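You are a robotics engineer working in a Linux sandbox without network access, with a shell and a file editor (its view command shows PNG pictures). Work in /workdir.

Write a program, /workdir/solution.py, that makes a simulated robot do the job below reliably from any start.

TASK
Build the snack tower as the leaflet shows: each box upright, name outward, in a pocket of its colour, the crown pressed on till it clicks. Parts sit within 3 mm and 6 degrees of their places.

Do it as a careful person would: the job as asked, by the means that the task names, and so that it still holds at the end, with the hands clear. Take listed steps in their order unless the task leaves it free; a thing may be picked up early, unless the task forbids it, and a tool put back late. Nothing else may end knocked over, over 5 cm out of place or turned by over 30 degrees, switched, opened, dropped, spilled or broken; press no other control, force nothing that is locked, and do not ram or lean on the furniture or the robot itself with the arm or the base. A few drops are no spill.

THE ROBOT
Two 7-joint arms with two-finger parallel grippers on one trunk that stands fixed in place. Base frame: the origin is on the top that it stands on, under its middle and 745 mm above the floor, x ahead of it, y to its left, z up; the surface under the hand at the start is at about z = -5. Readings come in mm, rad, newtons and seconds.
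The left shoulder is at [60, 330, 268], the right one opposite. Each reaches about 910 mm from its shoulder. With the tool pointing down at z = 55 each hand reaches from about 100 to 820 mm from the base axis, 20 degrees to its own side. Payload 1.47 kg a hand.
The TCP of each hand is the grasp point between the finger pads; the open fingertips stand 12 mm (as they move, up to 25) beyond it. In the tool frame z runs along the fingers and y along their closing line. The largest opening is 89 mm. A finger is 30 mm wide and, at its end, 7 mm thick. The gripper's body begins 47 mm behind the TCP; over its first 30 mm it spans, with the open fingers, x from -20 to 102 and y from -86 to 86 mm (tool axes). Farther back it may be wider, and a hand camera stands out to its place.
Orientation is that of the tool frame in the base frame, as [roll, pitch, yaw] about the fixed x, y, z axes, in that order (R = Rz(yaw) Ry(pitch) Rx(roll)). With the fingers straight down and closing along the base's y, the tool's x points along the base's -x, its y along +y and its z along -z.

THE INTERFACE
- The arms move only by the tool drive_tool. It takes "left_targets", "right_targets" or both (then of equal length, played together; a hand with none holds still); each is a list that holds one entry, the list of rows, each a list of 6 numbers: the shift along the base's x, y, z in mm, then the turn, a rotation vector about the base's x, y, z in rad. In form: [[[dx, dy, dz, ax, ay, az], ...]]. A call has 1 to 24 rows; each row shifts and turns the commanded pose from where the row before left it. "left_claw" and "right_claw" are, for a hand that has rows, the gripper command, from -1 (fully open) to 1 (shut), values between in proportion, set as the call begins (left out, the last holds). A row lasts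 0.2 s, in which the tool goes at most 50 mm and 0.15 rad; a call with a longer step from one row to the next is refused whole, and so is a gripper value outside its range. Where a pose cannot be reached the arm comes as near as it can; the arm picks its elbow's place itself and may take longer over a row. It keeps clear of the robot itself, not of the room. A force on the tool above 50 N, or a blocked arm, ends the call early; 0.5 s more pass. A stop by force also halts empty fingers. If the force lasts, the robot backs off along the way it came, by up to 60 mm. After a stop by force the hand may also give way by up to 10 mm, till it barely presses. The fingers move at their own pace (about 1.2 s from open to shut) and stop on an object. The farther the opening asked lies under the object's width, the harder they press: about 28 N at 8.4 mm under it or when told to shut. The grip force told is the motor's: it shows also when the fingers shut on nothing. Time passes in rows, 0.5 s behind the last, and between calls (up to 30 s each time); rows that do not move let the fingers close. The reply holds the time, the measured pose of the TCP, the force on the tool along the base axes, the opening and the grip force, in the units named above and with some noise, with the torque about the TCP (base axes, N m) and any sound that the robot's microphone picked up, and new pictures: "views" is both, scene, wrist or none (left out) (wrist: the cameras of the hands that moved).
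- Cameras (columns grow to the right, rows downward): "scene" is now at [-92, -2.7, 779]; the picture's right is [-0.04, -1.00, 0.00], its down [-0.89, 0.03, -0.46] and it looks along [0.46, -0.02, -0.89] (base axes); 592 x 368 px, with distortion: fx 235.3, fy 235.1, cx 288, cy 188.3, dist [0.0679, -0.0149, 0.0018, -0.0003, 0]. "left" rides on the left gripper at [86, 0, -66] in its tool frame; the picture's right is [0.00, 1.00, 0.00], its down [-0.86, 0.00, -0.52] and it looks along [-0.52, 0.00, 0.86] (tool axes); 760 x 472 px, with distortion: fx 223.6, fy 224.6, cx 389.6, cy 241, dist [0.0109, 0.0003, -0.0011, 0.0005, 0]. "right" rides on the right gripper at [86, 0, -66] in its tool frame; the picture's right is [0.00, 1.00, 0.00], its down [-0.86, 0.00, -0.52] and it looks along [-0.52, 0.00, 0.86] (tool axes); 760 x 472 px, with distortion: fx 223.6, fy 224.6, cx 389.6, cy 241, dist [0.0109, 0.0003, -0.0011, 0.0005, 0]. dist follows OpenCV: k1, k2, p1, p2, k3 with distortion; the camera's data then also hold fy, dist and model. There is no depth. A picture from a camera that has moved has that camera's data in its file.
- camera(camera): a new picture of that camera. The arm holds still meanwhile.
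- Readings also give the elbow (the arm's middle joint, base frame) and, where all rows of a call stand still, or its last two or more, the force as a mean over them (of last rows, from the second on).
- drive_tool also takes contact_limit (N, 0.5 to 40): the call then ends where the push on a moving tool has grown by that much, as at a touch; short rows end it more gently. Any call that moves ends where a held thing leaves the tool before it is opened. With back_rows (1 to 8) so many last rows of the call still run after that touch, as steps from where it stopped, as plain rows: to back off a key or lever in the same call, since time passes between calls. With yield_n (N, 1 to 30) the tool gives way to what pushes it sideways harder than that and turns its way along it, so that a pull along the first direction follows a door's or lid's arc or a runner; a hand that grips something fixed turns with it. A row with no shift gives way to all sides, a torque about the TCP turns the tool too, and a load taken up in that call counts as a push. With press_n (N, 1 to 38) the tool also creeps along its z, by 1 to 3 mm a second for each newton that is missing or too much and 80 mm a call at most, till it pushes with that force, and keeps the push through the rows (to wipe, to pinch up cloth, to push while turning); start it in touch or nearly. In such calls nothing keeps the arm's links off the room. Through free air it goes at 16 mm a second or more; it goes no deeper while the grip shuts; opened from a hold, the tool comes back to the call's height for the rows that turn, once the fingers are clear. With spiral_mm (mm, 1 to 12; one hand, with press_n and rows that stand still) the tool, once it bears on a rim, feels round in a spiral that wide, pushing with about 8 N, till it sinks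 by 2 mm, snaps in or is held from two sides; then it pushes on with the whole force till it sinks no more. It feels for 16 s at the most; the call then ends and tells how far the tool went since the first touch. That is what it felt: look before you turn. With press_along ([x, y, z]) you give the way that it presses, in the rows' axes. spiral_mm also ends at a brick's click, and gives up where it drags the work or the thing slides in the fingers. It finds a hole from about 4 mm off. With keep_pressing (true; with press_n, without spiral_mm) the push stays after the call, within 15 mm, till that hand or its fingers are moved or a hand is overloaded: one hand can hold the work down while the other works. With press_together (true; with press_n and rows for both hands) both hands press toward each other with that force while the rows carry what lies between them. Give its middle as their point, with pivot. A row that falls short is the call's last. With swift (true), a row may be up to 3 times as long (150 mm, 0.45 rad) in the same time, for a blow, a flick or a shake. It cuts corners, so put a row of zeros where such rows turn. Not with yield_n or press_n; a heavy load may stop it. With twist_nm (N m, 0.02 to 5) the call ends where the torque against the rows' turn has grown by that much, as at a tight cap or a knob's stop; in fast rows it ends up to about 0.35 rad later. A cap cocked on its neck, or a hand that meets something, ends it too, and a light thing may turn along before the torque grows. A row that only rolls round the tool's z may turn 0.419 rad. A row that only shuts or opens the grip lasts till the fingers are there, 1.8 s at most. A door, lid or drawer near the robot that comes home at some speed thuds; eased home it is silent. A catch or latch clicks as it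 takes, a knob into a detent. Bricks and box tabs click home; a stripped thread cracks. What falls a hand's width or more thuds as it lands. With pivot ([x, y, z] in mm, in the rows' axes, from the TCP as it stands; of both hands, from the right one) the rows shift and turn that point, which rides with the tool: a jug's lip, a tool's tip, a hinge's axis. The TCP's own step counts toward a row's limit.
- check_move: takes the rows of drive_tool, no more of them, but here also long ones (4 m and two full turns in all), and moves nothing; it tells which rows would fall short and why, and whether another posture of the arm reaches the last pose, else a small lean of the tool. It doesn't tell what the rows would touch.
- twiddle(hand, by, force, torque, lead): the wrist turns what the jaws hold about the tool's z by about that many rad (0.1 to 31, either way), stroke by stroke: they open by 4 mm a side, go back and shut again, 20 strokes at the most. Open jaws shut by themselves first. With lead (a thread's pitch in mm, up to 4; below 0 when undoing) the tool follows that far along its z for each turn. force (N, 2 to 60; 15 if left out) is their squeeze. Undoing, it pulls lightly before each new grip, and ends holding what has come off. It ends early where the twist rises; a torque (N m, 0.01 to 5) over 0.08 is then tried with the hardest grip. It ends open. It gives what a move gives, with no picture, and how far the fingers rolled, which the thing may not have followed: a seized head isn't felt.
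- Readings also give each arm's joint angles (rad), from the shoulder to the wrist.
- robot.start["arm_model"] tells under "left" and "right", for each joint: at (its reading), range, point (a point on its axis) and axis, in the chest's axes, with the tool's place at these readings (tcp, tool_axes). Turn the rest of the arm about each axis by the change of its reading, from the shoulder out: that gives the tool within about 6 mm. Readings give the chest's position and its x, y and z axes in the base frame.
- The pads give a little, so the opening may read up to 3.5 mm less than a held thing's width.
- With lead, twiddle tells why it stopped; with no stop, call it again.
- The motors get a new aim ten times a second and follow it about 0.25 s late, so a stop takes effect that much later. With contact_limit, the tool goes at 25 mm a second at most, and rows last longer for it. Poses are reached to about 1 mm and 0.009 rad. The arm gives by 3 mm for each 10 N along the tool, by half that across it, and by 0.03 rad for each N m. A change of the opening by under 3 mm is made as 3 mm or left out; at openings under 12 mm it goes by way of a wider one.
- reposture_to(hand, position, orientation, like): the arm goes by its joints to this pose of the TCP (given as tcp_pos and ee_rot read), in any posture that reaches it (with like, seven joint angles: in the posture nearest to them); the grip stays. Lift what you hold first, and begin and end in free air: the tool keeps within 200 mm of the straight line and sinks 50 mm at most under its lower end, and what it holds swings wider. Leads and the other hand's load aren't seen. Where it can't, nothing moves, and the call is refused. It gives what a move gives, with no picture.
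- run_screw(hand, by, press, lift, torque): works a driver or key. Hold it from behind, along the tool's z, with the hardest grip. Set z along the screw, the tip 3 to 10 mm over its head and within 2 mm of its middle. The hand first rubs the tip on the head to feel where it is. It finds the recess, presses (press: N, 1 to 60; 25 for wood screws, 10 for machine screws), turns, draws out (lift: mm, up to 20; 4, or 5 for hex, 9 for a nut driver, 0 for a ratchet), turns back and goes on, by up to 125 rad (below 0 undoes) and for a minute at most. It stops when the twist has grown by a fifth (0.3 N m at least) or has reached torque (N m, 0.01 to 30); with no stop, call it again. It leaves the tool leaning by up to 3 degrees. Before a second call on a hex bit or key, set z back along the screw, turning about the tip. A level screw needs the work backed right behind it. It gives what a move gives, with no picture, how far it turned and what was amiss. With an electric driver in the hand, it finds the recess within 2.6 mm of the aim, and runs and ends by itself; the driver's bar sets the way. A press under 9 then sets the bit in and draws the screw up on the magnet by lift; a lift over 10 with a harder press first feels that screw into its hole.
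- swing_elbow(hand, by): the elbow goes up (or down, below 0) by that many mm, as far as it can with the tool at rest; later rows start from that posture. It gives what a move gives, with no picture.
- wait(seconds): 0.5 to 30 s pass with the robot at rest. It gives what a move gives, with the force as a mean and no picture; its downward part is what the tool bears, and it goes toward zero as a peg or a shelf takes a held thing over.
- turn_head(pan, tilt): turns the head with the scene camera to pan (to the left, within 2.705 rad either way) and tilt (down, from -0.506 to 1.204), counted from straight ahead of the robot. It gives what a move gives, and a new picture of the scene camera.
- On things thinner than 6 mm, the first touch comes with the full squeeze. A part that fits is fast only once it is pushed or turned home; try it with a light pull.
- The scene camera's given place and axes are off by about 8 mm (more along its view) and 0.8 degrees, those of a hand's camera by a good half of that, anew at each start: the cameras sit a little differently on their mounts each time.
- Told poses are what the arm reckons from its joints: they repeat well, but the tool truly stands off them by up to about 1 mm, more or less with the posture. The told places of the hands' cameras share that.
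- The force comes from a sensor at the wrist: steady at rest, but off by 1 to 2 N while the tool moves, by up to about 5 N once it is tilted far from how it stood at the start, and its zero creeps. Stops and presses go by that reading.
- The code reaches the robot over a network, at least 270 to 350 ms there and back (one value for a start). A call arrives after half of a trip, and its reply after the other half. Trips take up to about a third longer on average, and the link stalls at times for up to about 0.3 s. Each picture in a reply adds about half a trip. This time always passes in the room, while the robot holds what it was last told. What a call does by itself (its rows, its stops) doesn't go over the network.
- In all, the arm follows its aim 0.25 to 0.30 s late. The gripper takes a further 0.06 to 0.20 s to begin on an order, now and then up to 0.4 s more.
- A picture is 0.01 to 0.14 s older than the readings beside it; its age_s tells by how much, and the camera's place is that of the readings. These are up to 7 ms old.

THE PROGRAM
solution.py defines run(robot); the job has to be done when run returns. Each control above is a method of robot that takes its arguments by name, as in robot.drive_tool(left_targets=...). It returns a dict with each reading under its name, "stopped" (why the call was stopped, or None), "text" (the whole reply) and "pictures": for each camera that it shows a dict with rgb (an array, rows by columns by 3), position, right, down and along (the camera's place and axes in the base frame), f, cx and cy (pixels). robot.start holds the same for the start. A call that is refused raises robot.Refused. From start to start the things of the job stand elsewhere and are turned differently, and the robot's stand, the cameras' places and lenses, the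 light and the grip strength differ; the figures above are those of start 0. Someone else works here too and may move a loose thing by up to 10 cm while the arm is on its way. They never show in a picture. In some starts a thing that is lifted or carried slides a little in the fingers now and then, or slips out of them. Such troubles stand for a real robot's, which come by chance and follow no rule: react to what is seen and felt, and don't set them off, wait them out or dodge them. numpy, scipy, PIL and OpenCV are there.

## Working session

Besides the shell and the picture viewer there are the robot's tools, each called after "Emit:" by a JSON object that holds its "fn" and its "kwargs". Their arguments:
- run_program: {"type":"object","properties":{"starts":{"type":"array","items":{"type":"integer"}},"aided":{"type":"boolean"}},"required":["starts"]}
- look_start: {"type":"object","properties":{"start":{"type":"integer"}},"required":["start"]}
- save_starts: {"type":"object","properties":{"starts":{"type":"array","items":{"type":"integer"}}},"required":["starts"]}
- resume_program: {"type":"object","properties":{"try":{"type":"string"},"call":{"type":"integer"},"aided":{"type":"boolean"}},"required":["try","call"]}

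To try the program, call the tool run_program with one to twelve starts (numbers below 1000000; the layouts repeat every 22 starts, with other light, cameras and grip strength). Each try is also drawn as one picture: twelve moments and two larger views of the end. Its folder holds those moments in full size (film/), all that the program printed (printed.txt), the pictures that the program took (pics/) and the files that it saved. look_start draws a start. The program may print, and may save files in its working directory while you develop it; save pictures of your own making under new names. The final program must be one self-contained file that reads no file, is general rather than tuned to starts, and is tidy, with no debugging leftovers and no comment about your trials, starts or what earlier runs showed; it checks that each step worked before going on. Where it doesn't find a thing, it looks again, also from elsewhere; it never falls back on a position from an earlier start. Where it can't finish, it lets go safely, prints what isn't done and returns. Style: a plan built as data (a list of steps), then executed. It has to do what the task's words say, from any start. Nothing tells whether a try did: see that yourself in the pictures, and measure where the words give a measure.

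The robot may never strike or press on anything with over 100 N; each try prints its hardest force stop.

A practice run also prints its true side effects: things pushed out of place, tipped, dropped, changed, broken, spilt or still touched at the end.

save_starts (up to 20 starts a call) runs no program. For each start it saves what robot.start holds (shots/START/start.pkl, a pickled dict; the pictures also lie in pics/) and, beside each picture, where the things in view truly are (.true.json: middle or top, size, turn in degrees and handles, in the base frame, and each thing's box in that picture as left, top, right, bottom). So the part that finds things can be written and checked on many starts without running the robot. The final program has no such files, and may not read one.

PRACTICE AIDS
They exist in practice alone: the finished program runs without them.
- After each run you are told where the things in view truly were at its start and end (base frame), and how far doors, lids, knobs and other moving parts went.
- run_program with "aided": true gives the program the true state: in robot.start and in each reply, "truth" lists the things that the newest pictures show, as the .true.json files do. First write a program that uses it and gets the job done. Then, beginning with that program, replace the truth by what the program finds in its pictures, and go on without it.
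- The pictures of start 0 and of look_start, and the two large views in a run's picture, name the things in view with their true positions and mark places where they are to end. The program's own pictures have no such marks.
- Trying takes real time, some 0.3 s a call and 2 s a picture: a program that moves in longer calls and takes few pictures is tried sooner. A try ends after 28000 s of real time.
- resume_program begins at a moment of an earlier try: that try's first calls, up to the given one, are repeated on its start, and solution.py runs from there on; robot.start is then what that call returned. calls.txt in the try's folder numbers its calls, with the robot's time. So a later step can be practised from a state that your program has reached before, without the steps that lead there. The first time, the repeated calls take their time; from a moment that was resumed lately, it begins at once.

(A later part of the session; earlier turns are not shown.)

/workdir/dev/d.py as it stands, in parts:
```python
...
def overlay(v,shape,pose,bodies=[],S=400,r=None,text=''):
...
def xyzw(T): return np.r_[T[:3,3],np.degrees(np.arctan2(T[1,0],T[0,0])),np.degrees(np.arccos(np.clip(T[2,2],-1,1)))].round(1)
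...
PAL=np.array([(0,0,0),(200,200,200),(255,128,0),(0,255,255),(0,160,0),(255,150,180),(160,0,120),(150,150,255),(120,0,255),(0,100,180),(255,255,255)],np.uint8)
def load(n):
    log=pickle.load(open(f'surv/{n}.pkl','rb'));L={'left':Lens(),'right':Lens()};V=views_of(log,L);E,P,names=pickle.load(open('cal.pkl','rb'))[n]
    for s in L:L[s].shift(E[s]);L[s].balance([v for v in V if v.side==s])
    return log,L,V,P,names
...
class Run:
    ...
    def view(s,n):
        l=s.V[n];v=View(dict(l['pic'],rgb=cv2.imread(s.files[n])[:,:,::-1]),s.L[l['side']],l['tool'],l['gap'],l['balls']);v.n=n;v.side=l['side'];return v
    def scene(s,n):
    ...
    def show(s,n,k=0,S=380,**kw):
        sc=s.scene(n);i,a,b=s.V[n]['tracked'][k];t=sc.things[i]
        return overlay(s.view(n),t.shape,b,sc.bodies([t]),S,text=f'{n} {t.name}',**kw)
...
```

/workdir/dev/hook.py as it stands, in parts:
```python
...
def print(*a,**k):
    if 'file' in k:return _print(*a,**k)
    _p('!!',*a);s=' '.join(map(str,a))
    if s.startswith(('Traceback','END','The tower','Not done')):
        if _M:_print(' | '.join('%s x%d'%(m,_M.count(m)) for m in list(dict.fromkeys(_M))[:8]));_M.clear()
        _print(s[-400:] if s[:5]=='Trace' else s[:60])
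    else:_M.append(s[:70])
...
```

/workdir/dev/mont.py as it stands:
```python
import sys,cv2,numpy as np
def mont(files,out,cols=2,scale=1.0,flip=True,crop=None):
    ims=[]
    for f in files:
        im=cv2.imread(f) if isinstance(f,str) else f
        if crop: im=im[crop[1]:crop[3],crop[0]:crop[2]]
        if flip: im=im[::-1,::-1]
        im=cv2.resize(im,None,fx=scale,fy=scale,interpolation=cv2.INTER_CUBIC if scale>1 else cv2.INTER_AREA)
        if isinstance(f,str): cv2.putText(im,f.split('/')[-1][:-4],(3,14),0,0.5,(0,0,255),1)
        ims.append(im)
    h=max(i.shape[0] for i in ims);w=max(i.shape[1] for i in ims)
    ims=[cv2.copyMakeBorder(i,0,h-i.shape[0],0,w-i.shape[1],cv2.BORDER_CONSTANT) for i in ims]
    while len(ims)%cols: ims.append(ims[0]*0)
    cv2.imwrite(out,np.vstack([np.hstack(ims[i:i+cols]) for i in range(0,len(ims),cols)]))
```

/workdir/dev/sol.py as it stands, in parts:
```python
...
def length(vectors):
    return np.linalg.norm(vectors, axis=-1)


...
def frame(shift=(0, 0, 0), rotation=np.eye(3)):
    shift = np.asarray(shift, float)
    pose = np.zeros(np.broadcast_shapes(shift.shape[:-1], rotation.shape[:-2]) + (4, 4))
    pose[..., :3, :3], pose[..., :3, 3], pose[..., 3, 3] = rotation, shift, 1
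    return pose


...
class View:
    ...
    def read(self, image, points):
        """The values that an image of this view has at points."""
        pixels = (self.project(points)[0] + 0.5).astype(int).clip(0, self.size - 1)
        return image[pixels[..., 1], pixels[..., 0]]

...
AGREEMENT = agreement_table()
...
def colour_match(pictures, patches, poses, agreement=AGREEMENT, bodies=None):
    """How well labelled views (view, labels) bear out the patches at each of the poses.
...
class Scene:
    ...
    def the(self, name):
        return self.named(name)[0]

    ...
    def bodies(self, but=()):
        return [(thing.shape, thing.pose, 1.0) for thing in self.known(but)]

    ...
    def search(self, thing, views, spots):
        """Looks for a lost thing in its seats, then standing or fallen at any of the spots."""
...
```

View /tmp/a.png

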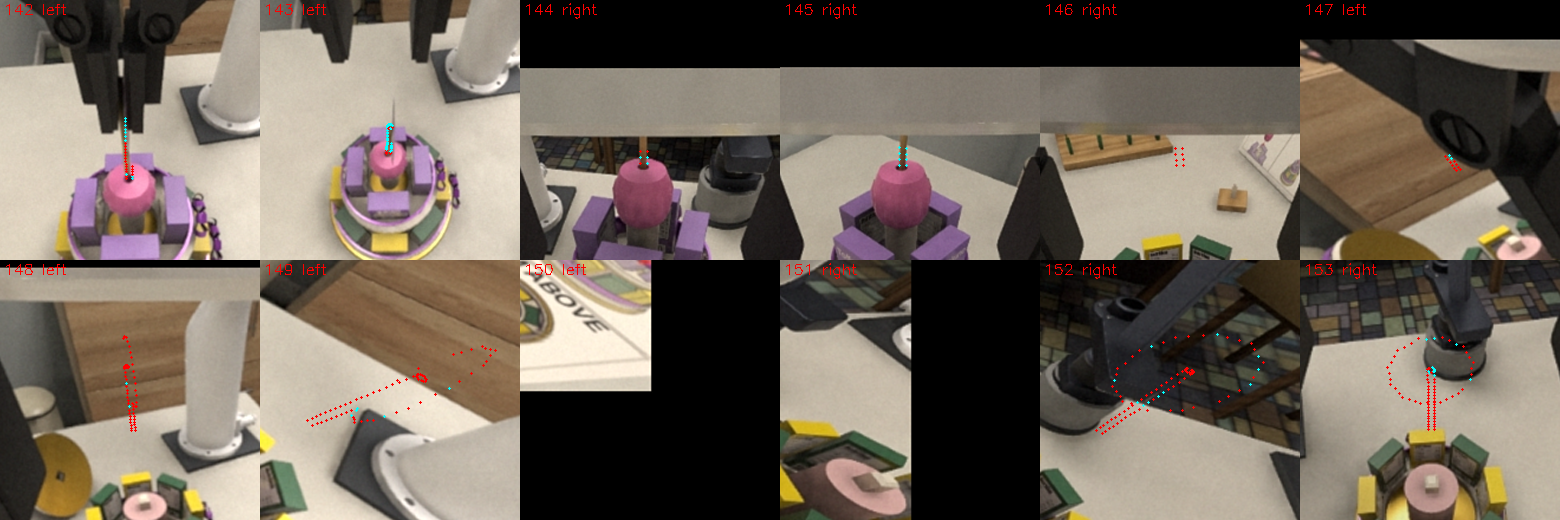

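```bash
cd /workdir && awk '/STEP.*fit crown/{f=1} f' runs/028_start51/trace.txt | cut -c1-200 | head -16; awk '/STEP.*inspect base/{f=1} /STEP.*large hoop/{f=0} f' runs/028_start51/trace.txt | cut -c1-200 | grep -v "OK m1.[2-9]" | head -40; cd dev; cat > t60.py <<'E'
from d import *
R=Run('028_start51');ims=[]
N=[n for n,l in enumerate(R.V) if l['state']['done']==13];print(N[:12])
for n in N[:14]:
    sc=R.scene(n);t=sc.the('crown');print(n,t.pose is not None and xyzw(t.pose),t.last_place)
sc=R.scene(N[8]);t=sc.the('crown')
for n in N[:12]:
    v=R.view(n);ims.append(overlay(v,t.shape,frame(t.last_place),[],260,r=70,text=f'{n} {v.side}'))
mont(ims,'/tmp/a.png',cols=6,flip=False)
E
python t60.py
```

```text
STEP call 545 t1152 fit crown
MOVE call 545 t1152 crown right 0 c14 w38 g0 lean 30/30 [  51.4 -434.4   -1.5] [ 266.5 -406.4  164.7]
   track crown [146] OK m1.59 q1.08 s0.94 w1093 n55 [-0.2 -0.4 -0.4  0.   0.   0. ]
   track crown [147] OK m1.71 q1.08 s1.06 w1048 n55 [-0.  -0.3 -0.3  0.   0.   0. ]
   feel (5,) False [-0.1  0.1 -0.3  0.1 -0.1 -0.1] [ 0.  -1.   0.6]
   held gap 35.7 F 21.7 [ 0.1  0.  -0.3  0.   0.   0. ]
   call 555 reposture_to stopped (right hand): the held thing left the tool; the commanded pose is now the measured one thud
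   POSTURE 555 [0.21, -0.84, 0.02, 2.53, -0.46, 1.68, -1.14] [-0.99, -0.69, 0.02, 2.72, -0.17, 1.6, -0.33]
!! fit crown: the crown slipped out of the hand
!! fit crown: no hand can get at the part
!! fit crown: no hand can get at the part
!! fit crown: no hand can get at the part
!! fit crown: no hand can get at the part
!! fit crown: no hand can get at the part
!! fit crown: no hand can get at the part
!! fit crown: no hand can get at the part
STEP call 291 t634 inspect base
!! inspect base: a yellow box is out of its seat
MOVE call 299 t653 yellow box right 270 c28 w18 g0 lean 30/30 [ 200.1 -392.8   13.7] [ 200.  -392.9   13.9]
   feel (5,) False [-0.7 -0.3  0.2  0.2 -0.2  0.1] [ 0.7 -0.1 -0.4]
   held gap 17.1 F 13.3 [0.4 0.  0.  0.  0.  0. ]
   track yellow box [81] OK m2.01 q1.23 s1.27 w1135 n24 [-1.5 -0.   1.5 -0.  -1.  -0. ]
   feel (5,) False [ 0.7  0.6  0.1  0.1 -0.  -0.1] [ 0.3 -0.9 -0.1]
   feel (1.2, 3) False [ 0.2  0.1 -0.3 -0.   0.1 -0.1] [-0.1 -1.9  0. ]
   feel (2, 4) True [ 0.2  0.5  3.7 -0.1  0.1 -0.2] [-0.1 -0.5  0.8]
   track yellow box [84, 85] OK m1.19 q0.33 s0.99 w1962 n184 [  -0.7   -0.2    0.1    0.1    0.2 -179.6] off [  0.7  -0.3  -0.1  -0.2  -0.4 179.6]
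!! inspect base: a yellow box is out of its seat
MOVE call 326 t705 yellow box right 270 c28 w18 g0 lean 30/30 [ 199.8 -393.3   13.8] [ 200.2 -392.8   13.9]
   feel (5,) False [-0.7  0.7  0.2  0.4  0.2  0.3] [ 0.7 -0.3 -0.1]
   held gap 17.1 F 13.0 [-0.4  0.   0.6  0.   0.   0. ]
   track yellow box [88] OK m2.03 q1.23 s1.29 w1217 n24 [-0.4  0.  -0.7 -0.  -0.5 -0. ]
   feel (5,) False [ 0.3 -1.1  0.7  0.1  0.   0. ] [ 0.1 -0.9  0. ]
   track yellow box [89] OK m2.00 q1.20 s1.28 w614 n19 [-0.4  0.  -0.2 -0.  -0.6 -0. ]
   feel (1.2, 3) False [ 0.2 -1.1  0.8  0.1 -0.   0.2] [ 0.1 -0.5 -0.1]
   feel (2, 4) True [ 0.1 -0.8  3.9 -0.3  0.2 -0.3] [ 0.5 -0.6  1. ]
[146, 147, 148, 149, 150, 151, 152, 153, 154, 155, 156, 157]
146 [  51.4 -434.4   -1.5  163.9    0. ] [  51.36 -434.4    -1.48]
147 [  51.7 -434.6   -1.1  163.9    0. ] [  51.69 -434.56   -1.07]
148 False [ 102.14 -473.38  166.11]
149 False [ 102.14 -473.38  166.11]
150 False [ 102.14 -473.38  166.11]
151 False [ 179.58 -322.79   18.93]
152 False [ 179.58 -322.79   18.93]
153 False [ 179.58 -322.79   18.93]
154 False [ 179.77 -321.94   17.55]
155 False [ 179.77 -321.94   17.55]
156 False [ 179.27 -323.37   17.22]
157 False [ 179.27 -323.37   17.22]
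158 False [ 178.82 -322.9    15.7 ]
159 False [ 178.82 -322.9    15.7 ]
```

View /tmp/a.png

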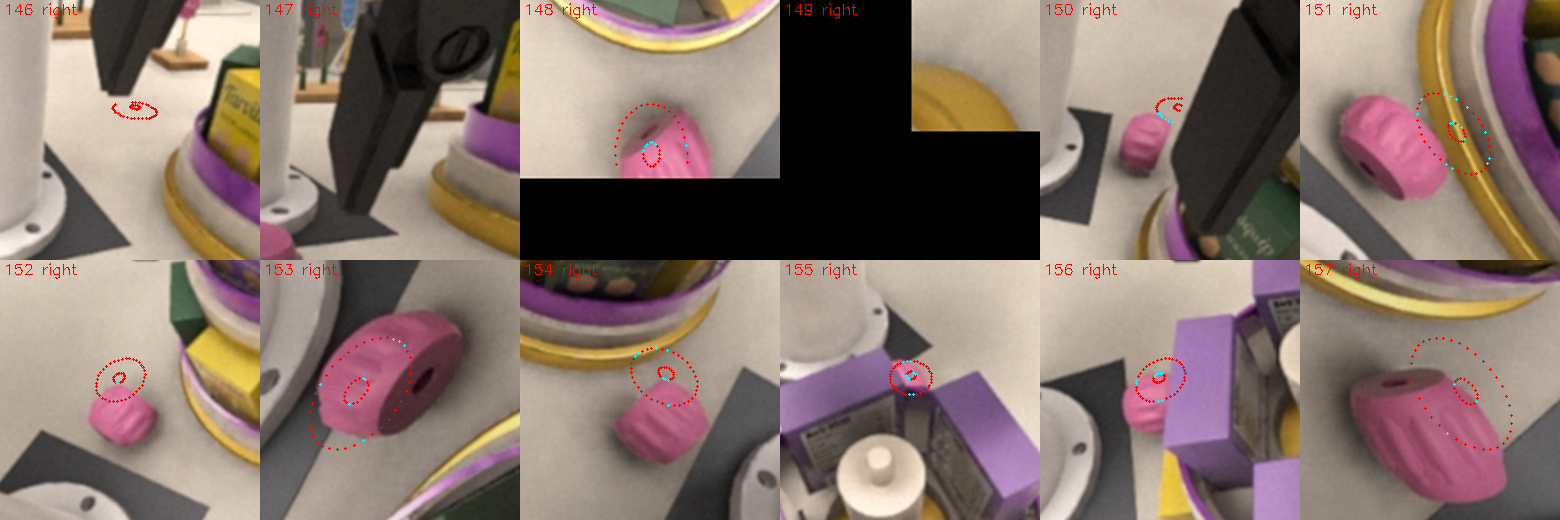

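```bash
cd /workdir && awk '/STEP.*inspect base/{f=1} /STEP.*large hoop/{f=0} f' runs/028_start51/trace.txt | grep "17[0-9]\.[0-9]\]" | cut -c1-200;  awk '/STEP.*stand/{f=1} /STEP.*yellow/{f=0} f' runs/028_start34/trace.txt | cut -c1-170 | head -48; grep -n "def box_shape" -A22 src/20_shapes.py
```

```text
   track yellow box [77, 78] OK m1.46 q0.58 s1.11 w1824 n163 [  0.1  -0.    0.1   0.1  -0.8 179.6] off [  -0.1    0.1   -0.1   -0.5   -0.2 -179.6]
   track yellow box [84, 85] OK m1.19 q0.33 s0.99 w1962 n184 [  -0.7   -0.2    0.1    0.1    0.2 -179.6] off [  0.7  -0.3  -0.1  -0.2  -0.4 179.6]
STEP call 48 t131 stand base
STEP call 48 t131 fit drum
MOVE call 48 t131 drum left 0 c0 w56 g0 lean 0/0 [ 484.7 -147.4   -4.6] [ 296.6 -307.7    9.5]
   track drum [21] OK m1.65 q1.12 s0.98 w2775 n192 [ 0.9  1.1  0.1  0.   0.  -0. ]
   track drum [22] LOST m-0.17 q-0.70 s0.25 w2884 n189 [ 1.1  1.8 -1.8  0.   0.  -3.2]
   track purple box [22] LOST m0.26 q0.00 s0.26 w1964 n125 [ 0.3  1.6 -0.5  0.   0.  -2.3]
!! fit drum: a part is no longer where it was
MOVE call 71 t204 drum right RELAY c3 w56 g0 lean 15/15 [ 463.6 -136.8   23.7] [ 368.  -627.4   25.1]
   track drum [29] OK m1.39 q1.16 s0.70 w4167 n131 [-1.8  1.1  1.5  0.7  0.1 -2.6]
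   track drum [30] OK m1.49 q1.16 s0.80 w3524 n141 [ 2.3 -1.  -1.7 -0.6 -0.1  2.3]
   feel (5,) False [ 0.4 -0.4 -0.3  0.2 -0.   0.3] [0.  0.3 0.4]
   held gap 55.2 F 27.1 [-0.3  0.   0.1  0.   0.   0. ]
   track drum [31] OK m1.37 q1.16 s0.68 w2619 n168 [ 0.8 -0.3  0.4  0.  -0.4  0.3]
   feel (5,) False [-0.1 -0.4  0.6  0.1 -0.2 -0. ] [ 0.   0.1 -0.1]
   track drum [32] OK m1.51 q1.16 s0.82 w2896 n172 [-0.   0.  -0.2  0.2  0.1  0.1]
   feel (2, 4) True [ 0.1 -0.5  3.2  0.1 -0.4 -0.1] [-0.2  0.1  0.8]
   track drum [33] OK m1.54 q1.16 s0.84 w4209 n157 [ 0.8 -0.9  0.8  0.1  0.  -0.3]
MOVE call 90 t258 drum right 0 c9 w56 g0 lean 45/45 [ 368.9 -628.4   24.6] [ 296.6 -307.7    9.5]
   track drum [34] OK m1.45 q1.16 s0.76 w3272 n200 [ 1.1  0.6  0.4  0.3 -0.   0.3]
   track drum [35] OK m1.36 q1.16 s0.66 w2162 n152 [-0.2 -1.6  0.5  0.8  0.   0.8]
   feel (5,) False [-0.2 -0.1  0.2 -0.   0.1  0.1] [0.  0.3 0.2]
   held gap 55.2 F 27.0 [0.1 0.  0.4 0.  0.  0. ]
   track drum [36] OK m1.25 q0.86 s0.74 w1646 n115 [ 0.1 -0.7  1.1  0.   0.5  0.8]
   track base [36] OK m1.22 q0.09 s1.16 w883 n56 [-0.  -0.3 -0.2 -0.1 -0.   0.1]
   feel (5,) True [ 0.4  1.5 10.2 -0.1  0.4 -0.3] [-1.   0.9  1.5]
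   track drum [37] OK m1.46 q1.16 s0.77 w1648 n108 [ 0.6  0.1  0.8 -0.   0.6 -0.3]
   track base [37] OK m1.56 q0.69 s1.14 w6497 n166 [ 0.5  0.2 -0.1  0.1  0.  -0.1]
   feel (1.2, 3) True [ 0.4  0.8 20.4  0.3 -0.2  0.2] [-0.1  0.5  0.4]
   call 107 drive_tool stopped in row 3 (right hand): it sank and bears again, or is held from two sides; the commanded pose is now the measured one None
   SPIRAL 107 ['the right tool went since the first touch: [-1.7, 7.1, -15.5]', 'stopped in row 3 (right hand): it sank and bears again, or is held from two sides; the co
   track drum [38] OK m1.42 q1.16 s0.72 w1768 n115 [ 1.9 -0.6  1.5  0.1  2.4  0.7]
   track base [38] LOST m0.44 q0.27 s0.28 w6603 n186 [ 0.8  0.9  0.8  0.5  0.  -0.5]
!! fit drum: the base is no longer where it was
   track drum [39] OK m1.30 q0.93 s0.74 w1879 n116 [-0.6 -0.4 -0.4  0.3 -0.7  0.6]
   feel (5,) True [-0.6 -0.8  7.6 -0.1 -0.1 -0.2] [-0.3  0.2  1.4]
   track drum [40] OK m1.28 q0.88 s0.75 w2092 n116 [ 0.1  0.7 -0.1  0.  -0.1 -1.1]
   feel (2, 4) True [-0.1 -0.3 19.9 -0.2  0.1  0. ] [0.1 0.8 1.4]
   track drum [41] OK m1.40 q1.17 s0.70 w2396 n123 [ 3.9  2.   0.9  5.3  0.1 -5.8]
   track base [42, 43, 44] OK m1.78 q1.12 s1.11 w35495 n984 [ 3.6 -6.3  0.1  0.   0.  -0.7]
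MOVE call 130 t344 drum right 0 c1 w56 g0 lean 15/15 [ 366.1 -673.5   -0.8] [ 298.2 -314.6   10. ]
   track drum [45] OK m1.31 q1.04 s0.69 w2987 n194 [ 0.8 -0.4 -0.7 -0.5 -0.  -1.7]
   track drum [46] OK m1.24 q0.96 s0.67 w3197 n191 [ 0.5 -0.  -0.4  0.   0.   0. ]
   feel (5,) False [-0.1  0.4 -0.4  0.1 -0.2  0.1] [0.1 0.1 0.3]
   held gap 56.1 F 27.7 [-0.1  0.  -0.1  0.   0.   0. ]
   track drum [47] OK m1.12 q0.81 s0.63 w2362 n145 [-1.1 -0.7  0.6  0.5 -0.3 -1.2]
   track base [47] OK m1.76 q1.10 s1.10 w13188 n262 [ 0.3  0.2 -0.4  0.  -0.   0. ]
   feel (5,) False [ 0.4  0.   0.  -0.   0.2  0.4] [0.  0.2 0. ]
   track drum [48] OK m1.11 q0.91 s0.57 w2641 n148 [-0.3  0.1 -0.2 -0.1 -0.3 -0.2]
188:def box_shape(colour, height):
189-    """A snack box: two biscuits and a stripe in front, a label and a bar code behind."""
190-    shape = Shape(pitch=3)
191-    shape.block((-20.8, -8.85, 0.1), (20.8, 8.85, height - 0.2), colour)
192-    x, y, z = shape.patches[:, :3].T
193-    for half, low, high in ((16.5, 0.45, 0.95), (15, 0.1, 0.36)):
194-        shape.patches[(y > 8.8) & (abs(x) < half) & (z > low * height) & (z < high * height),
195-                      6] = LABEL
196-        shape.rectangle(9 * Y + (low + high) / 2 * height * Z, half * X,
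197-                        (high - low) / 2 * height * Z, 8)
198-    shape.patches[(y < -8.8) & (np.hypot(abs(x) - 9.3, z - 0.54 * height) < 6.7), 6] = WOOD
199-    for level in (0.35, 0.39):
200-        shape.line((-21, -9, level * height), (21, -9, level * height), 6)
201-    return shape
202-
203-
204-BAND = 17.8
205-
206-
207-def hoop_shape(radius, bow):
208-    """A band with a fan of loops, the bow, which reaches so far from its knot."""
209-    shape, inner, top = Shape(), radius - 2, BAND
210-    shape.lathe([(radius, 0.5), (radius, top), (inner, top), (inner, 0.5)], VIOLET)
```

```bash
cd /workdir/dev; export OMP_NUM_THREADS=1; cat > t60.py <<'E'
from d import *
R=Run('028_start34');ims=[]
for n in (22,29,30,33,34,35,37,41,45,46):ims.append(R.show(n,0,260))
R=Run('028_start51')
for N in ((77,78),):
  for i,a,b in R.V[N[-1]]['tracked']:
    sc=R.scene(N[-1]);t=sc.things[i]
    if t.name=='yellow box' and t.seat.turned==270:
        for n in N:
            v=R.view(n);ims.append(overlay(v,t.shape,b,sc.bodies([t]),260,text=str(n)));w=copy(v);w.rgb=PAL[v.labels][:,:,::-1].copy();ims.append(overlay(w,t.shape,b,sc.bodies([t]),260,text=str(n)))
            print(colour_match([(v,v.labels)],t.kind.telling_patches,b@t.kind.twins,bodies=sc.bodies([t])))
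mont(ims,'/tmp/a.png',cols=5,flip=False)
E
python t60.py; grep -n "def drum_shape" -A16 ../src/20_shapes.py; sed -n 1,150p ../src/20_shapes.py
```

```text
Match(gain=array([472.98, 658.51]), quality=array([0.48, 0.5 ]), weight=array([ 961.19, 1305.26]))
Match(gain=array([469.64, 499.84]), quality=array([0.48, 0.35]), weight=array([ 951.69, 1402.58]))
162:def drum_shape():
163-    shape = Shape()
164-    shape.lathe([(10, 0), (28, 0)], PINK)
165-    shape.rod(28, 0, 79, PINK)
166-    shape.lathe([(28, 79), (10, 79)], PINK)
167-    shape.block((-7, -7, 79), (7, 7, 92.3), ANY)
168-    shape.rectangle(92.3 * Z, 7 * X, 7 * Y, 2)
169-    shape.circle(28, 79)
170-    shape.circle(28, 0.5)
171-    return shape
172-
173-
174-def tier_shape():
175-    shape = Shape()
176-    shape.lathe([(12, 0), (61, 0), (61, 6)], GOLD)
177-    shape.lathe([(61, 6), (61, 18.4), (24.7, 18.4)], PALE)
178-    shape.lathe([(24, 6), (13, 6)], GOLD)

# ---------------------------------------------------------------- shapes of the parts

(UNSEEN, PALE, OTHER, YELLOW, GREEN, LILAC, VIOLET, PINK, MAGENTA, WOOD, GLARE,
 GOLD, STRAW, LABEL, BARE, ANY) = range(16)


class Shape:
    """A rigid thing as coloured patches, edges and the solids that hide what is behind it.

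    A patch is its middle, its area vector and its colour.  An edge point is its place, its
    direction and two normals, if any: of a surface that must be seen edge-on for it to be an
    outline, and of one that must face away.
    """

    def __init__(self, pitch=5):
        self.pitch = pitch
        self.patches, self.edges = np.zeros((0, 7)), np.zeros((0, 12))
        self.blocks, self.rounds = [], []

    def add_patches(self, points, areas, colour):
        areas = np.broadcast_to(areas, points.shape)
        self.patches = np.r_[self.patches, np.c_[points, areas, np.full(len(points), colour)]]

    def add_edges(self, points, ways, edge_on=0, averted=0):
        self.edges = np.r_[self.edges, np.hstack(np.broadcast_arrays(points, ways, edge_on, averted))]

    def line(self, start, end, pitch=4):
        way = np.subtract(end, start)
        self.add_edges(start + (0.08 + 0.84 * spread(length(way), pitch))[:, None] * way, unit(way))

    def circle(self, radius, height, wall=0, grazing=0.0):
        """With wall 1 or -1 it counts only where the wall outside or inside it faces away,
        or is seen from above at less than the grazing angle."""
        axes = turn(2, 2 * np.pi * spread(10 * np.sqrt(radius), 1))
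        self.add_edges(radius * axes[..., 0] + height * Z, axes[..., 1],
                       averted=wall * axes[..., 0] - grazing * Z)

    def rectangle(self, middle, u, v, pitch=4):
        corners = middle + np.array([u + v, v - u, -u - v, u - v])
        for k in range(4):
            self.line(corners[k - 1], corners[k], pitch)

    def face(self, middle, u, v, colour):
        """A flat patchwork with half sides u and v that faces along u x v."""
        steps = 2 * lattice(*(spread(2 * length(half), self.pitch) for half in (u, v))) - 1
        self.add_patches(middle + steps @ [u, v], 4 * np.cross(u, v) / len(steps), colour)

    def block(self, low, high, colour, edged=True):
        middle, half = np.add(low, high) / 2, np.diag(np.subtract(high, low) / 2)
        self.blocks.append((low, high))
        for k in range(3):
            u, v, w = half[k - 2], half[k - 1], half[k]
            self.face(middle + w, u, v, colour)
            self.face(middle - w, v, u, colour)
            for corner in (u + v, v - u, -u - v, u - v) if edged else ():
                self.line(middle + corner - w, middle + corner + w, np.sqrt(length(w) / 2))

    def lathe(self, profile, colour):
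        """A surface of revolution; its profile (radius, height) runs from foot to top."""
        for (r0, z0), (r1, z1) in zip(profile, profile[1:]):
            fractions = spread(np.hypot(r1 - r0, z1 - z0), self.pitch)
            for fraction in fractions:
                radius, height = r0 + fraction * (r1 - r0), z0 + fraction * (z1 - z0)
                out = turn(2, 2 * np.pi * spread(2 * np.pi * radius, self.pitch))[..., 0]
                share = 2 * np.pi * radius / len(out) / len(fractions)
                self.add_patches(radius * out + height * Z,
                                 share * ((z1 - z0) * out - (r1 - r0) * Z), colour)

    def rod(self, radius, foot, top, colour):
        self.lathe([(radius, foot), (radius, top)], colour)
        self.rounds.append((radius, foot, top, False))
        out = turn(2, 2 * np.pi * spread(72, 1))[..., 0]
        for height in foot + (top - foot) * spread(top - foot, self.pitch):
            self.add_edges(radius * out + height * Z, Z, edge_on=out)

    @cached_property
    def points(self):
        return self.patches[self.patches[:, 6] != BARE, :3]

    @cached_property
    def tree(self):
        return cKDTree(self.points)

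    @cached_property
    def beads(self):
        """Some of the points, as balls of no size."""
        points = CHANCE.permutation(self.points)[:200]
        return np.c_[points, np.zeros(len(points))]

    def edges_along(self, way):
        """The shape with only those edges that run one way."""
        shape = copy(self)
        shape.edges = self.edges[abs(self.edges[:, 3:6] @ way) > 0.9]
        return shape

    def hides(self, points, eye, grown):
        """Which points the solids, grown by so much, hide from the eye (all in own frame)."""
        rays = eye - points + 1e-7
        hidden = np.zeros(len(points), bool)
        for low, high in self.blocks:
            a, b = (np.subtract(low, grown) - points) / rays, (np.add(high, grown) - points) / rays
            near, far = np.minimum(a, b).max(1), np.maximum(a, b).min(1)
            hidden |= np.maximum(near, 0) < np.minimum(far, 1)
        flat = (rays[:, :2] ** 2).sum(1)
        nearest = -(points[:, :2] * rays[:, :2]).sum(1) / flat
        for radius, foot, top, hollow in self.rounds:
            radius = radius if hollow else radius + grown
            square = nearest ** 2 - ((points[:, :2] ** 2).sum(1) - radius ** 2) / flat
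            half = np.sqrt(np.maximum(square, 0))
            a, b = ((level - points[:, 2]) / rays[:, 2] for level in (foot - grown, top + grown))
            near, far = np.minimum(a, b).clip(0, 1), np.maximum(a, b).clip(0, 1)
            if hollow:
                hit = np.any([(near < t) & (t < far) for t in (nearest - half, nearest + half)], 0)
            else:
                hit = np.maximum(near, nearest - half) < np.minimum(far, nearest + half)
            hidden |= hit & (square > 0)
        return hidden


class Assembly(Shape):
    """Parts that have been fitted together, as one shape in the frame of the first."""

    def __init__(self, parts):
        super().__init__()
        self.members = [(part.shape, inverse(parts[0].pose) @ part.pose) for part in parts]
        for shape, pose in self.members:
            self.add_patches(carried(pose, shape.patches[:, :3]),
                             rotated(pose, shape.patches[:, 3:6]), shape.patches[:, 6])
            self.add_edges(carried(pose, shape.edges[:, :3]),
                           *(rotated(pose, shape.edges[:, k:k + 3]) for k in (3, 6, 9)))

    def hides(self, points, eye, grown):
        return np.any([shape.hides(carried(inverse(pose), points), carried(inverse(pose), eye), grown)
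                       for shape, pose in self.members], 0)


def add_pockets(shape, colours, radius, floor, top):
    for k, colour in enumerate(colours):
        along, inward, _ = turn(2, 2 * np.pi * k / len(colours)).T
        middle = -radius * inward
        offsets = shape.patches[:, :3] - middle
        inside = (abs(offsets @ along) < 23) & (abs(offsets @ inward) < 11)
        shape.patches[inside, 6] = ANY
        shape.rectangle(middle + top * Z, 22.4 * along, 10.4 * inward, 6)
        shape.face(middle + floor * Z, 22 * along, 10 * inward, colour)


def base_shape():
    shape = Shape()
```

View /tmp/a.png

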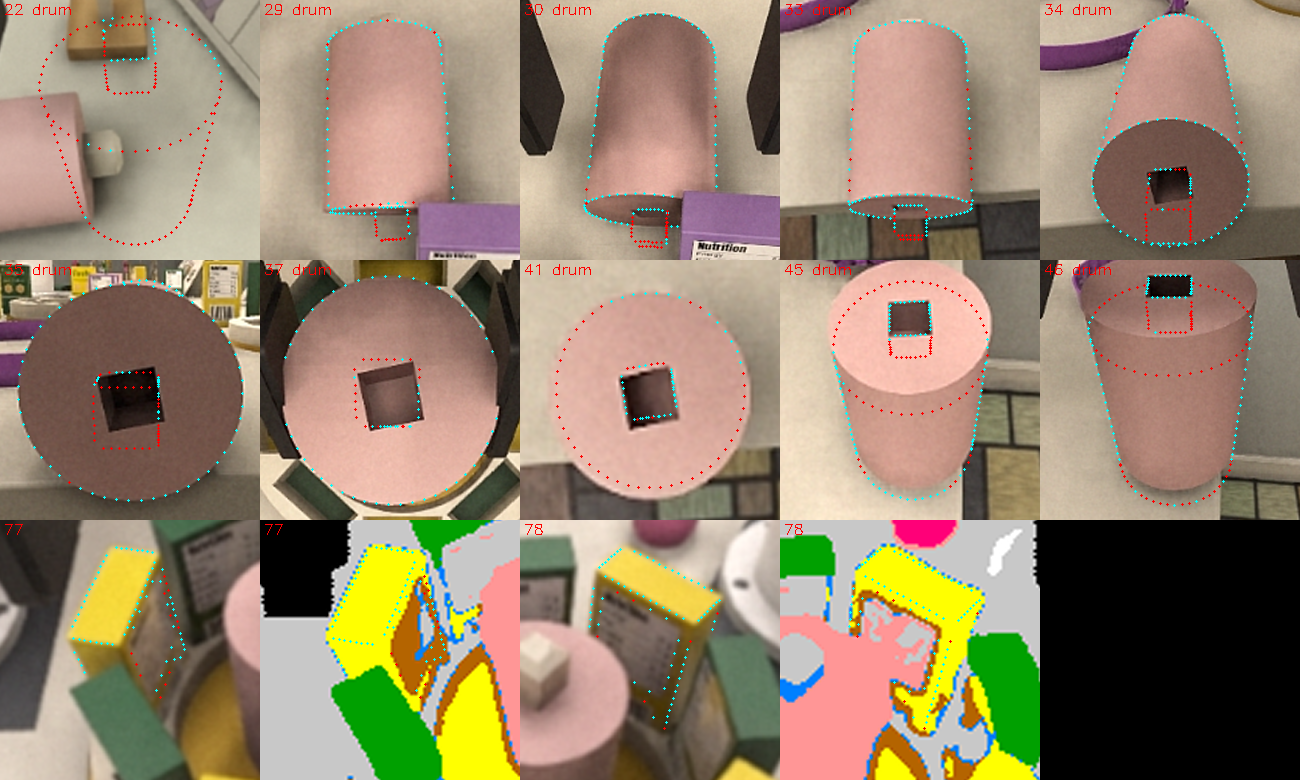

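```bash
cd /workdir/dev; export OMP_NUM_THREADS=1; cat > t61.py <<'E'
# disturbances: truth jumps between views
from d import *
for d in sorted(glob.glob('/workdir/runs/02[258]_start*')+glob.glob('/workdir/runs/019_start*')):
    try:log=pickle.load(open(d+'/log.pkl','rb'))
    except Exception:continue
    V=log['views'];L=open(d+'/trace.txt').read().split('\n')
    for i,l in enumerate(L):
        if l.startswith('!!') and ('a part is no longer' in l or 'stands otherwise' in l or 'missed' in l or 'met something' in l):
            j=max(k for k in range(i) if L[k].startswith(('MOVE','STEP')))
            print(d[-11:],l[3:40],'|',' ; '.join(' '.join(x.split()[1:6])[:34] for x in L[j+1:i])[:150])
E
python t61.py | grep -v "^8_start25\|028_start25" | head -40
```

```text
/019_start1 centre large hoop: a part is no longe | large hoop [77] OK m1.15 ; large hoop [78] LOST m0.02
/019_start1 centre large hoop: a part is no longe | large hoop [85] OK m1.14 ; large hoop [86] LOST m0.20
/019_start1 fit tier: a part is no longer where i | tier [99] OK m2.15 q1.66 ; tier [100] LOST m-0.62 q-1.23
019_start10 fit topper: a part is no longer where | topper [138] LOST m0.62 q-0.72
019_start10 fit topper: a part is no longer where | topper [142] LOST m0.62 q-0.51
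019_start10 fit topper: a part is no longer where | topper [146] LOST m0.70 q-0.74
/019_start3 fit large hoop: a part is no longer w | large hoop [73] OK m1.75 ; large hoop [74] LOST m-0.49
/019_start3 fit topper: the topper stands otherwi | topper [143] OK m0.98 q1.42
/019_start6 fit tier: a part is no longer where i | tier [84] OK m1.94 q1.35 ; tier [85] LOST m-0.63 q-1.27
/019_start6 fit topper: a part is no longer where | topper [154] LOST m0.70 q-0.70
/019_start9 fit large hoop: the large hoop stands | large hoop [73] OK m1.66
/019_start9 fit large hoop: a part is no longer w | large hoop [74] OK m1.70 ; large hoop [75] LOST m-0.49
/019_start9 fit topper: the topper stands otherwi | topper [158] OK m0.89 q1.32
022_start16 fit large hoop: the large hoop stands | large hoop [70] OK m1.78 ; large hoop [71] OK m1.84
022_start16 fit large hoop: the large hoop stands | large hoop [72] OK m1.40
022_start16 fit large hoop: the large hoop stands | large hoop [73] OK m1.79 ; large hoop [74] OK m1.84
022_start16 fit large hoop: the large hoop stands | large hoop [75] OK m1.48
022_start16 fit large hoop: the large hoop stands | large hoop [76] OK m1.73 ; large hoop [77] OK m1.83
022_start16 fit large hoop: the large hoop stands | large hoop [78] OK m1.49
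022_start16 fit large hoop: the large hoop stands | large hoop [79] OK m1.78 ; large hoop [80] OK m1.86
022_start16 fit large hoop: the large hoop stands | large hoop [81] OK m1.46
022_start16 fit large hoop: the large hoop stands | large hoop [82] OK m1.77 ; large hoop [83] OK m1.83
022_start16 fit large hoop: the large hoop stands | large hoop [84] OK m1.52
022_start16 fit large hoop: the large hoop stands | large hoop [85] OK m1.77 ; large hoop [86] OK m1.83
022_start16 fit large hoop: the large hoop stands | large hoop [87] OK m1.48
/022_start2 fit small hoop: the small hoop stands | small hoop [112] OK m1.32
022_start20 fit green box: a part is no longer wh | green box [60] OK m2.06 ; green box [61] OK m2.02 ; base [61] LOST m0.15 q0.25
022_start20 fit green box: a part is no longer wh | green box [65] OK m2.05 ; base [65] LOST m0.07 q0.12
022_start20 fit green box: a part is no longer wh | green box [69] OK m2.06 ; base [69] LOST m-0.11 q-0.19
022_start20 fit green box: a part is no longer wh | 270 [-0.75, 0.03, 0.82, 1.79, ; green box [73] OK m2.05 ; base [73] LOST m0.06 q0.10
022_start20 fit green box: a part is no longer wh | green box [77] OK m2.05 ; base [77] LOST m0.00 q0.00
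022_start20 fit green box: a part is no longer wh | green box [81] OK m2.04 ; base [81] LOST m-0.06 q-0.09
/022_start4 fit small hoop: the small hoop stands | small hoop [110] OK m1.36
/022_start5 fit tier: a part is no longer where i | tier [82] OK m1.94 q1.52 ; tier [83] LOST m-0.27 q-0.79
/022_start5 fit small hoop: the small hoop stands | small hoop [115] OK m1.31
/022_start8 fit large hoop: the large hoop stands | large hoop [71] OK m1.78 ; large hoop [72] OK m1.78
025_start13 fit crown: a part is no longer where  | crown [152] OK m1.77 q1.05 ; crown [153] LOST m-0.53 q-0.88
025_start27 fit small hoop: the small hoop stands | small hoop [116] OK m1.53
025_start31 fit large hoop: the large hoop stands | large hoop [78] OK m1.66
028_start26 fit small hoop: the small hoop stands | small hoop [114] OK m1.55
```

```bash
cd /workdir/dev; export OMP_NUM_THREADS=1; cat > t62.py <<'E'
# facing leads at inspections
from d import *
import re
A0=AGREEMENT.copy();A1=A0.copy();A1[LABEL,[WOOD,PINK,OTHER]]=0.1;A2=A0.copy();A2[LABEL,[WOOD,PINK,OTHER]]=0.3
out={}
for d in sorted(glob.glob('/workdir/runs/02[58]_start*')):
    try:R=Run(d.split('/')[-1])
    except Exception:continue
    L=open(d+'/trace.txt').read().split('\n')
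    for i,l in enumerate(L):
        if l.startswith('STEP') and ('inspect' in l or 'centre' in l):
            N=eval(re.search(r'\[.*?\]',L[i+1])[0]);V=[R.view(n) for n in N];sc=R.scene(N[0]);P=[(v,v.labels) for v in V]
            for k,a,b in R.V[N[-1]]['tracked']:
                t=sc.things[k]
                if 'box' in t.name:
                    bodies=sc.bodies([t]);r=[]
                    for A in (A0,A1,A2):
                        g,q,w=colour_match(P,t.kind.telling_patches,b@t.kind.twins,A,bodies);r.append(g[0]-g[1])
                    out.setdefault(t.name,[]).append(r+[w[0]])
for k,r in out.items():
    r=np.array(r);print(k,len(r))
    for j in range(3):print('  ',np.sort(r[:,j])[:8].round(),np.percentile(r[:,j],[10,25,50]).round())
E
python t62.py
```

```text
Traceback (most recent call last):
  File "/workdir/dev/t62.py", line 12, in <module>
    N=eval(re.search(r'\[.*?\]',L[i+1])[0]);V=[R.view(n) for n in N];sc=R.scene(N[0]);P=[(v,v.labels) for v in V]
                                               ~~~~~~^^^
  File "/workdir/dev/d.py", line 72, in view
    l=s.V[n];v=View(dict(l['pic'],rgb=cv2.imread(s.files[n])[:,:,::-1]),s.L[l['side']],l['tool'],l['gap'],l['balls']);v.n=n;v.side=l['side'];return v
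      ~~~^^^
TypeError: list indices must be integers or slices, not float
```

```bash
cd /workdir/dev; export OMP_NUM_THREADS=1; python - <<'E'
from d import *
for r,N in (('028_start34',(21,22,23)),('028_start40',(21,22,23,24))):
  R=Run(r)
  for n in N:
    print(n,R.V[n]['by'],xyzw(R.V[n]['tool']),R.V[n]['gap'],[(t['name'][:10],t['centre']) for t in R.V[n]['truth'] if 'drum' in t['name'] or 'coco' in t['name']])
E
sed -i "s/N=eval(re.search(r'\\\\\[.\*?\\\\\]',L\[i+1\])\[0\])/N=eval(re.search(r'\\\\[.*?\\\\]',next(x for x in L[i:] if 'track' in x))[0])/" t62.py; python t62.py
```

```text
21 approach [ 484.8 -147.6  181.6 -111.8  179.9] 78.1 [('tower drum', [484.0, -147.0, 44.0]), ('coconut sn', [291.0, 22.0, 27.0]), ('coconut sn', [95.0, -198.0, 27.0]), ('coconut sn', [360.0, -133.0, 27.0]), ('coconut sn', [301.0, -130.0, 27.0])]
22 approach [ 483.2 -147.6  101.4 -111.8  179.9] 78.1 [('tower drum', [433.0, -128.0, 23.0]), ('coconut sn', [291.0, 22.0, 27.0]), ('coconut sn', [95.0, -198.0, 27.0]), ('coconut sn', [359.0, -145.0, 28.0]), ('coconut sn', [296.0, -128.0, 27.0])]
23 view_from [ 462.5 -247.1  142.5  -11.7  179.8] 88.7 [('tower drum', [433.0, -129.0, 23.0]), ('coconut sn', [291.0, 22.0, 27.0]), ('coconut sn', [95.0, -198.0, 27.0]), ('coconut sn', [359.0, -145.0, 28.0]), ('coconut sn', [296.0, -128.0, 27.0])]
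21 view_from [ 287.3 -146.5  139.8   15.3  179.8] 88.9 [('tower drum', [453.0, -59.0, 42.0]), ('coconut sn', [211.0, 35.0, 25.0]), ('coconut sn', [239.0, 111.0, 25.0]), ('coconut sn', [492.0, 114.0, 25.0]), ('coconut sn', [170.0, -14.0, 25.0])]
22 approach [453.3 -59.9 180.9   8.5 179.8] 78.1 [('tower drum', [453.0, -59.0, 42.0]), ('coconut sn', [211.0, 35.0, 25.0]), ('coconut sn', [239.0, 111.0, 25.0]), ('coconut sn', [492.0, 114.0, 25.0]), ('coconut sn', [170.0, -14.0, 25.0])]
23 approach [454.1 -58.8 101.    8.1 179.7] 78.1 [('tower drum', [394.0, -14.0, 42.0]), ('coconut sn', [211.0, 35.0, 25.0]), ('coconut sn', [239.0, 111.0, 25.0]), ('coconut sn', [492.0, 114.0, 25.0]), ('coconut sn', [170.0, -14.0, 25.0])]
24 view_from [ 405.3 -148.4  141.1  -28.1  179.8] 88.9 [('tower drum', [394.0, -14.0, 42.0]), ('coconut sn', [211.0, 35.0, 25.0]), ('coconut sn', [239.0, 111.0, 25.0]), ('coconut sn', [492.0, 114.0, 25.0]), ('coconut sn', [170.0, -14.0, 25.0])]
yellow box 84
   [-216.  -88.   -6.   69.   87.  110.  125.  152.] [157. 255. 542.]
   [141. 188. 188. 201. 209. 212. 219. 226.] [232. 372. 805.]
   [156. 197. 208. 238. 246. 247. 249. 250.] [255. 387. 907.]
green box 84
   [-33. -18. -10. 157. 233. 249. 254. 260.] [270. 364. 530.]
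   [ -9. 197. 298. 322. 325. 326. 338. 346.] [348. 399. 702.]
   [ -2. 258. 339. 346. 349. 353. 358. 370.] [372. 406. 722.]
purple box 84
   [21. 45. 63. 69. 73. 83. 87. 95.] [106. 386. 653.]
   [-7. 44. 47. 61. 64. 70. 82. 93.] [ 97. 341. 581.]
   [-15.  42.  44.  55.  63.  69.  81.  82.] [ 94. 323. 565.]
```

```bash
cd /workdir/dev; export OMP_NUM_THREADS=1; cat > t63.py <<'E'
from d import *
import re
for d in sorted(glob.glob('/workdir/runs/02[2-58]_start*')+glob.glob('/workdir/runs/01[89]_start*')):
    try:log=pickle.load(open(d+'/log.pkl','rb'))
    except Exception:continue
    V=log['views'];L=open(d+'/trace.txt').read().split('\n');C={}
    for l in open(d+'/calls.txt'):
        p=l.split()
        if p and p[0].isdigit():C[int(p[0])]=float(p[1])
    for i,l in enumerate(L):
        if 'held thing left' in l:
            c=int(l.split()[1]);j=max(k for k in range(i) if L[k].startswith('MOVE'));nm=' '.join(L[j].split()[4:6])
            b=[v for v in V if v['state']['call']<c][-1];a=[v for v in V if v['state']['call']>c]
            if not a:continue
            th=a[0]['state']['things'];k=[k for k,t in enumerate(th) if t['pose'] is None]
            if not k:continue
            k=k[0];lp=th[k]['last_place'];base=th[0]['pose'][:3,3];src=b['state']['things'][k]['pose'][:3,3]
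            f=next((v['state']['things'][k]['pose'] for v in a if v['state']['things'][k]['pose'] is not None),None)
            print(d[-11:],nm,l.split()[2],'after',b['by'],'%.0fs'%(C.get(c,0)-C.get(b['state']['call'],0)),'z%d src%d tower%d'%(lp[2],length((lp-src)[:2]),length((lp-base)[:2])),'->',None if f is None else 'moved%d tower%d tilt%d'%(length((f[:3,3]-lp)[:2]),length((f[:3,3]-base)[:2]),xyzw(f)[4]))
E
python t63.py
```

```text
018_start11 yellow box reposture_to after approach 8s z125 src123 tower241 -> moved53 tower294 tilt90
018_start11 green box drive_tool after approach 6s z78 src1 tower294 -> moved1 tower295 tilt0
018_start15 large hoop drive_tool after approach 7s z120 src0 tower6 -> None
/018_start3 large hoop reposture_to after approach 9s z109 src27 tower258 -> moved54 tower223 tilt0
/018_start3 large hoop drive_tool after approach 6s z103 src3 tower232 -> moved16 tower217 tilt0
019_start11 drum left drive_tool after approach 6s z99 src0 tower146 -> moved3 tower147 tilt0
/019_start3 purple box drive_tool after approach 7s z107 src0 tower380 -> moved0 tower380 tilt0
/019_start6 purple box reposture_to after approach 8s z165 src77 tower155 -> moved62 tower211 tilt0
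022_start12 yellow box reposture_to after approach 9s z116 src25 tower228 -> moved7 tower236 tilt0
022_start12 green box drive_tool after approach 7s z99 src0 tower178 -> moved1 tower176 tilt0
/022_start7 green box reposture_to after approach 9s z110 src97 tower196 -> moved59 tower212 tilt90
025_start27 green box drive_tool after approach 8s z113 src0 tower376 -> moved0 tower376 tilt0
025_start30 green box drive_tool after approach 7s z111 src0 tower141 -> moved0 tower142 tilt0
028_start22 green box drive_tool after approach 8s z107 src0 tower253 -> moved1 tower252 tilt0
028_start22 green box drive_tool after approach 8s z107 src0 tower253 -> moved1 tower252 tilt0
028_start22 topper left drive_tool after approach 8s z119 src0 tower270 -> moved1 tower269 tilt4
028_start32 purple box reposture_to after approach 9s z145 src87 tower299 -> moved39 tower338 tilt0
028_start34 tier right drive_tool after approach 6s z87 src0 tower251 -> moved3 tower251 tilt0
028_start37 green box drive_tool after approach 7s z100 src0 tower275 -> moved0 tower275 tilt0
028_start37 crown right reposture_to after approach 9s z199 src217 tower194 -> moved198 tower383 tilt0
028_start51 crown right reposture_to after approach 9s z166 src63 tower177 -> None
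```

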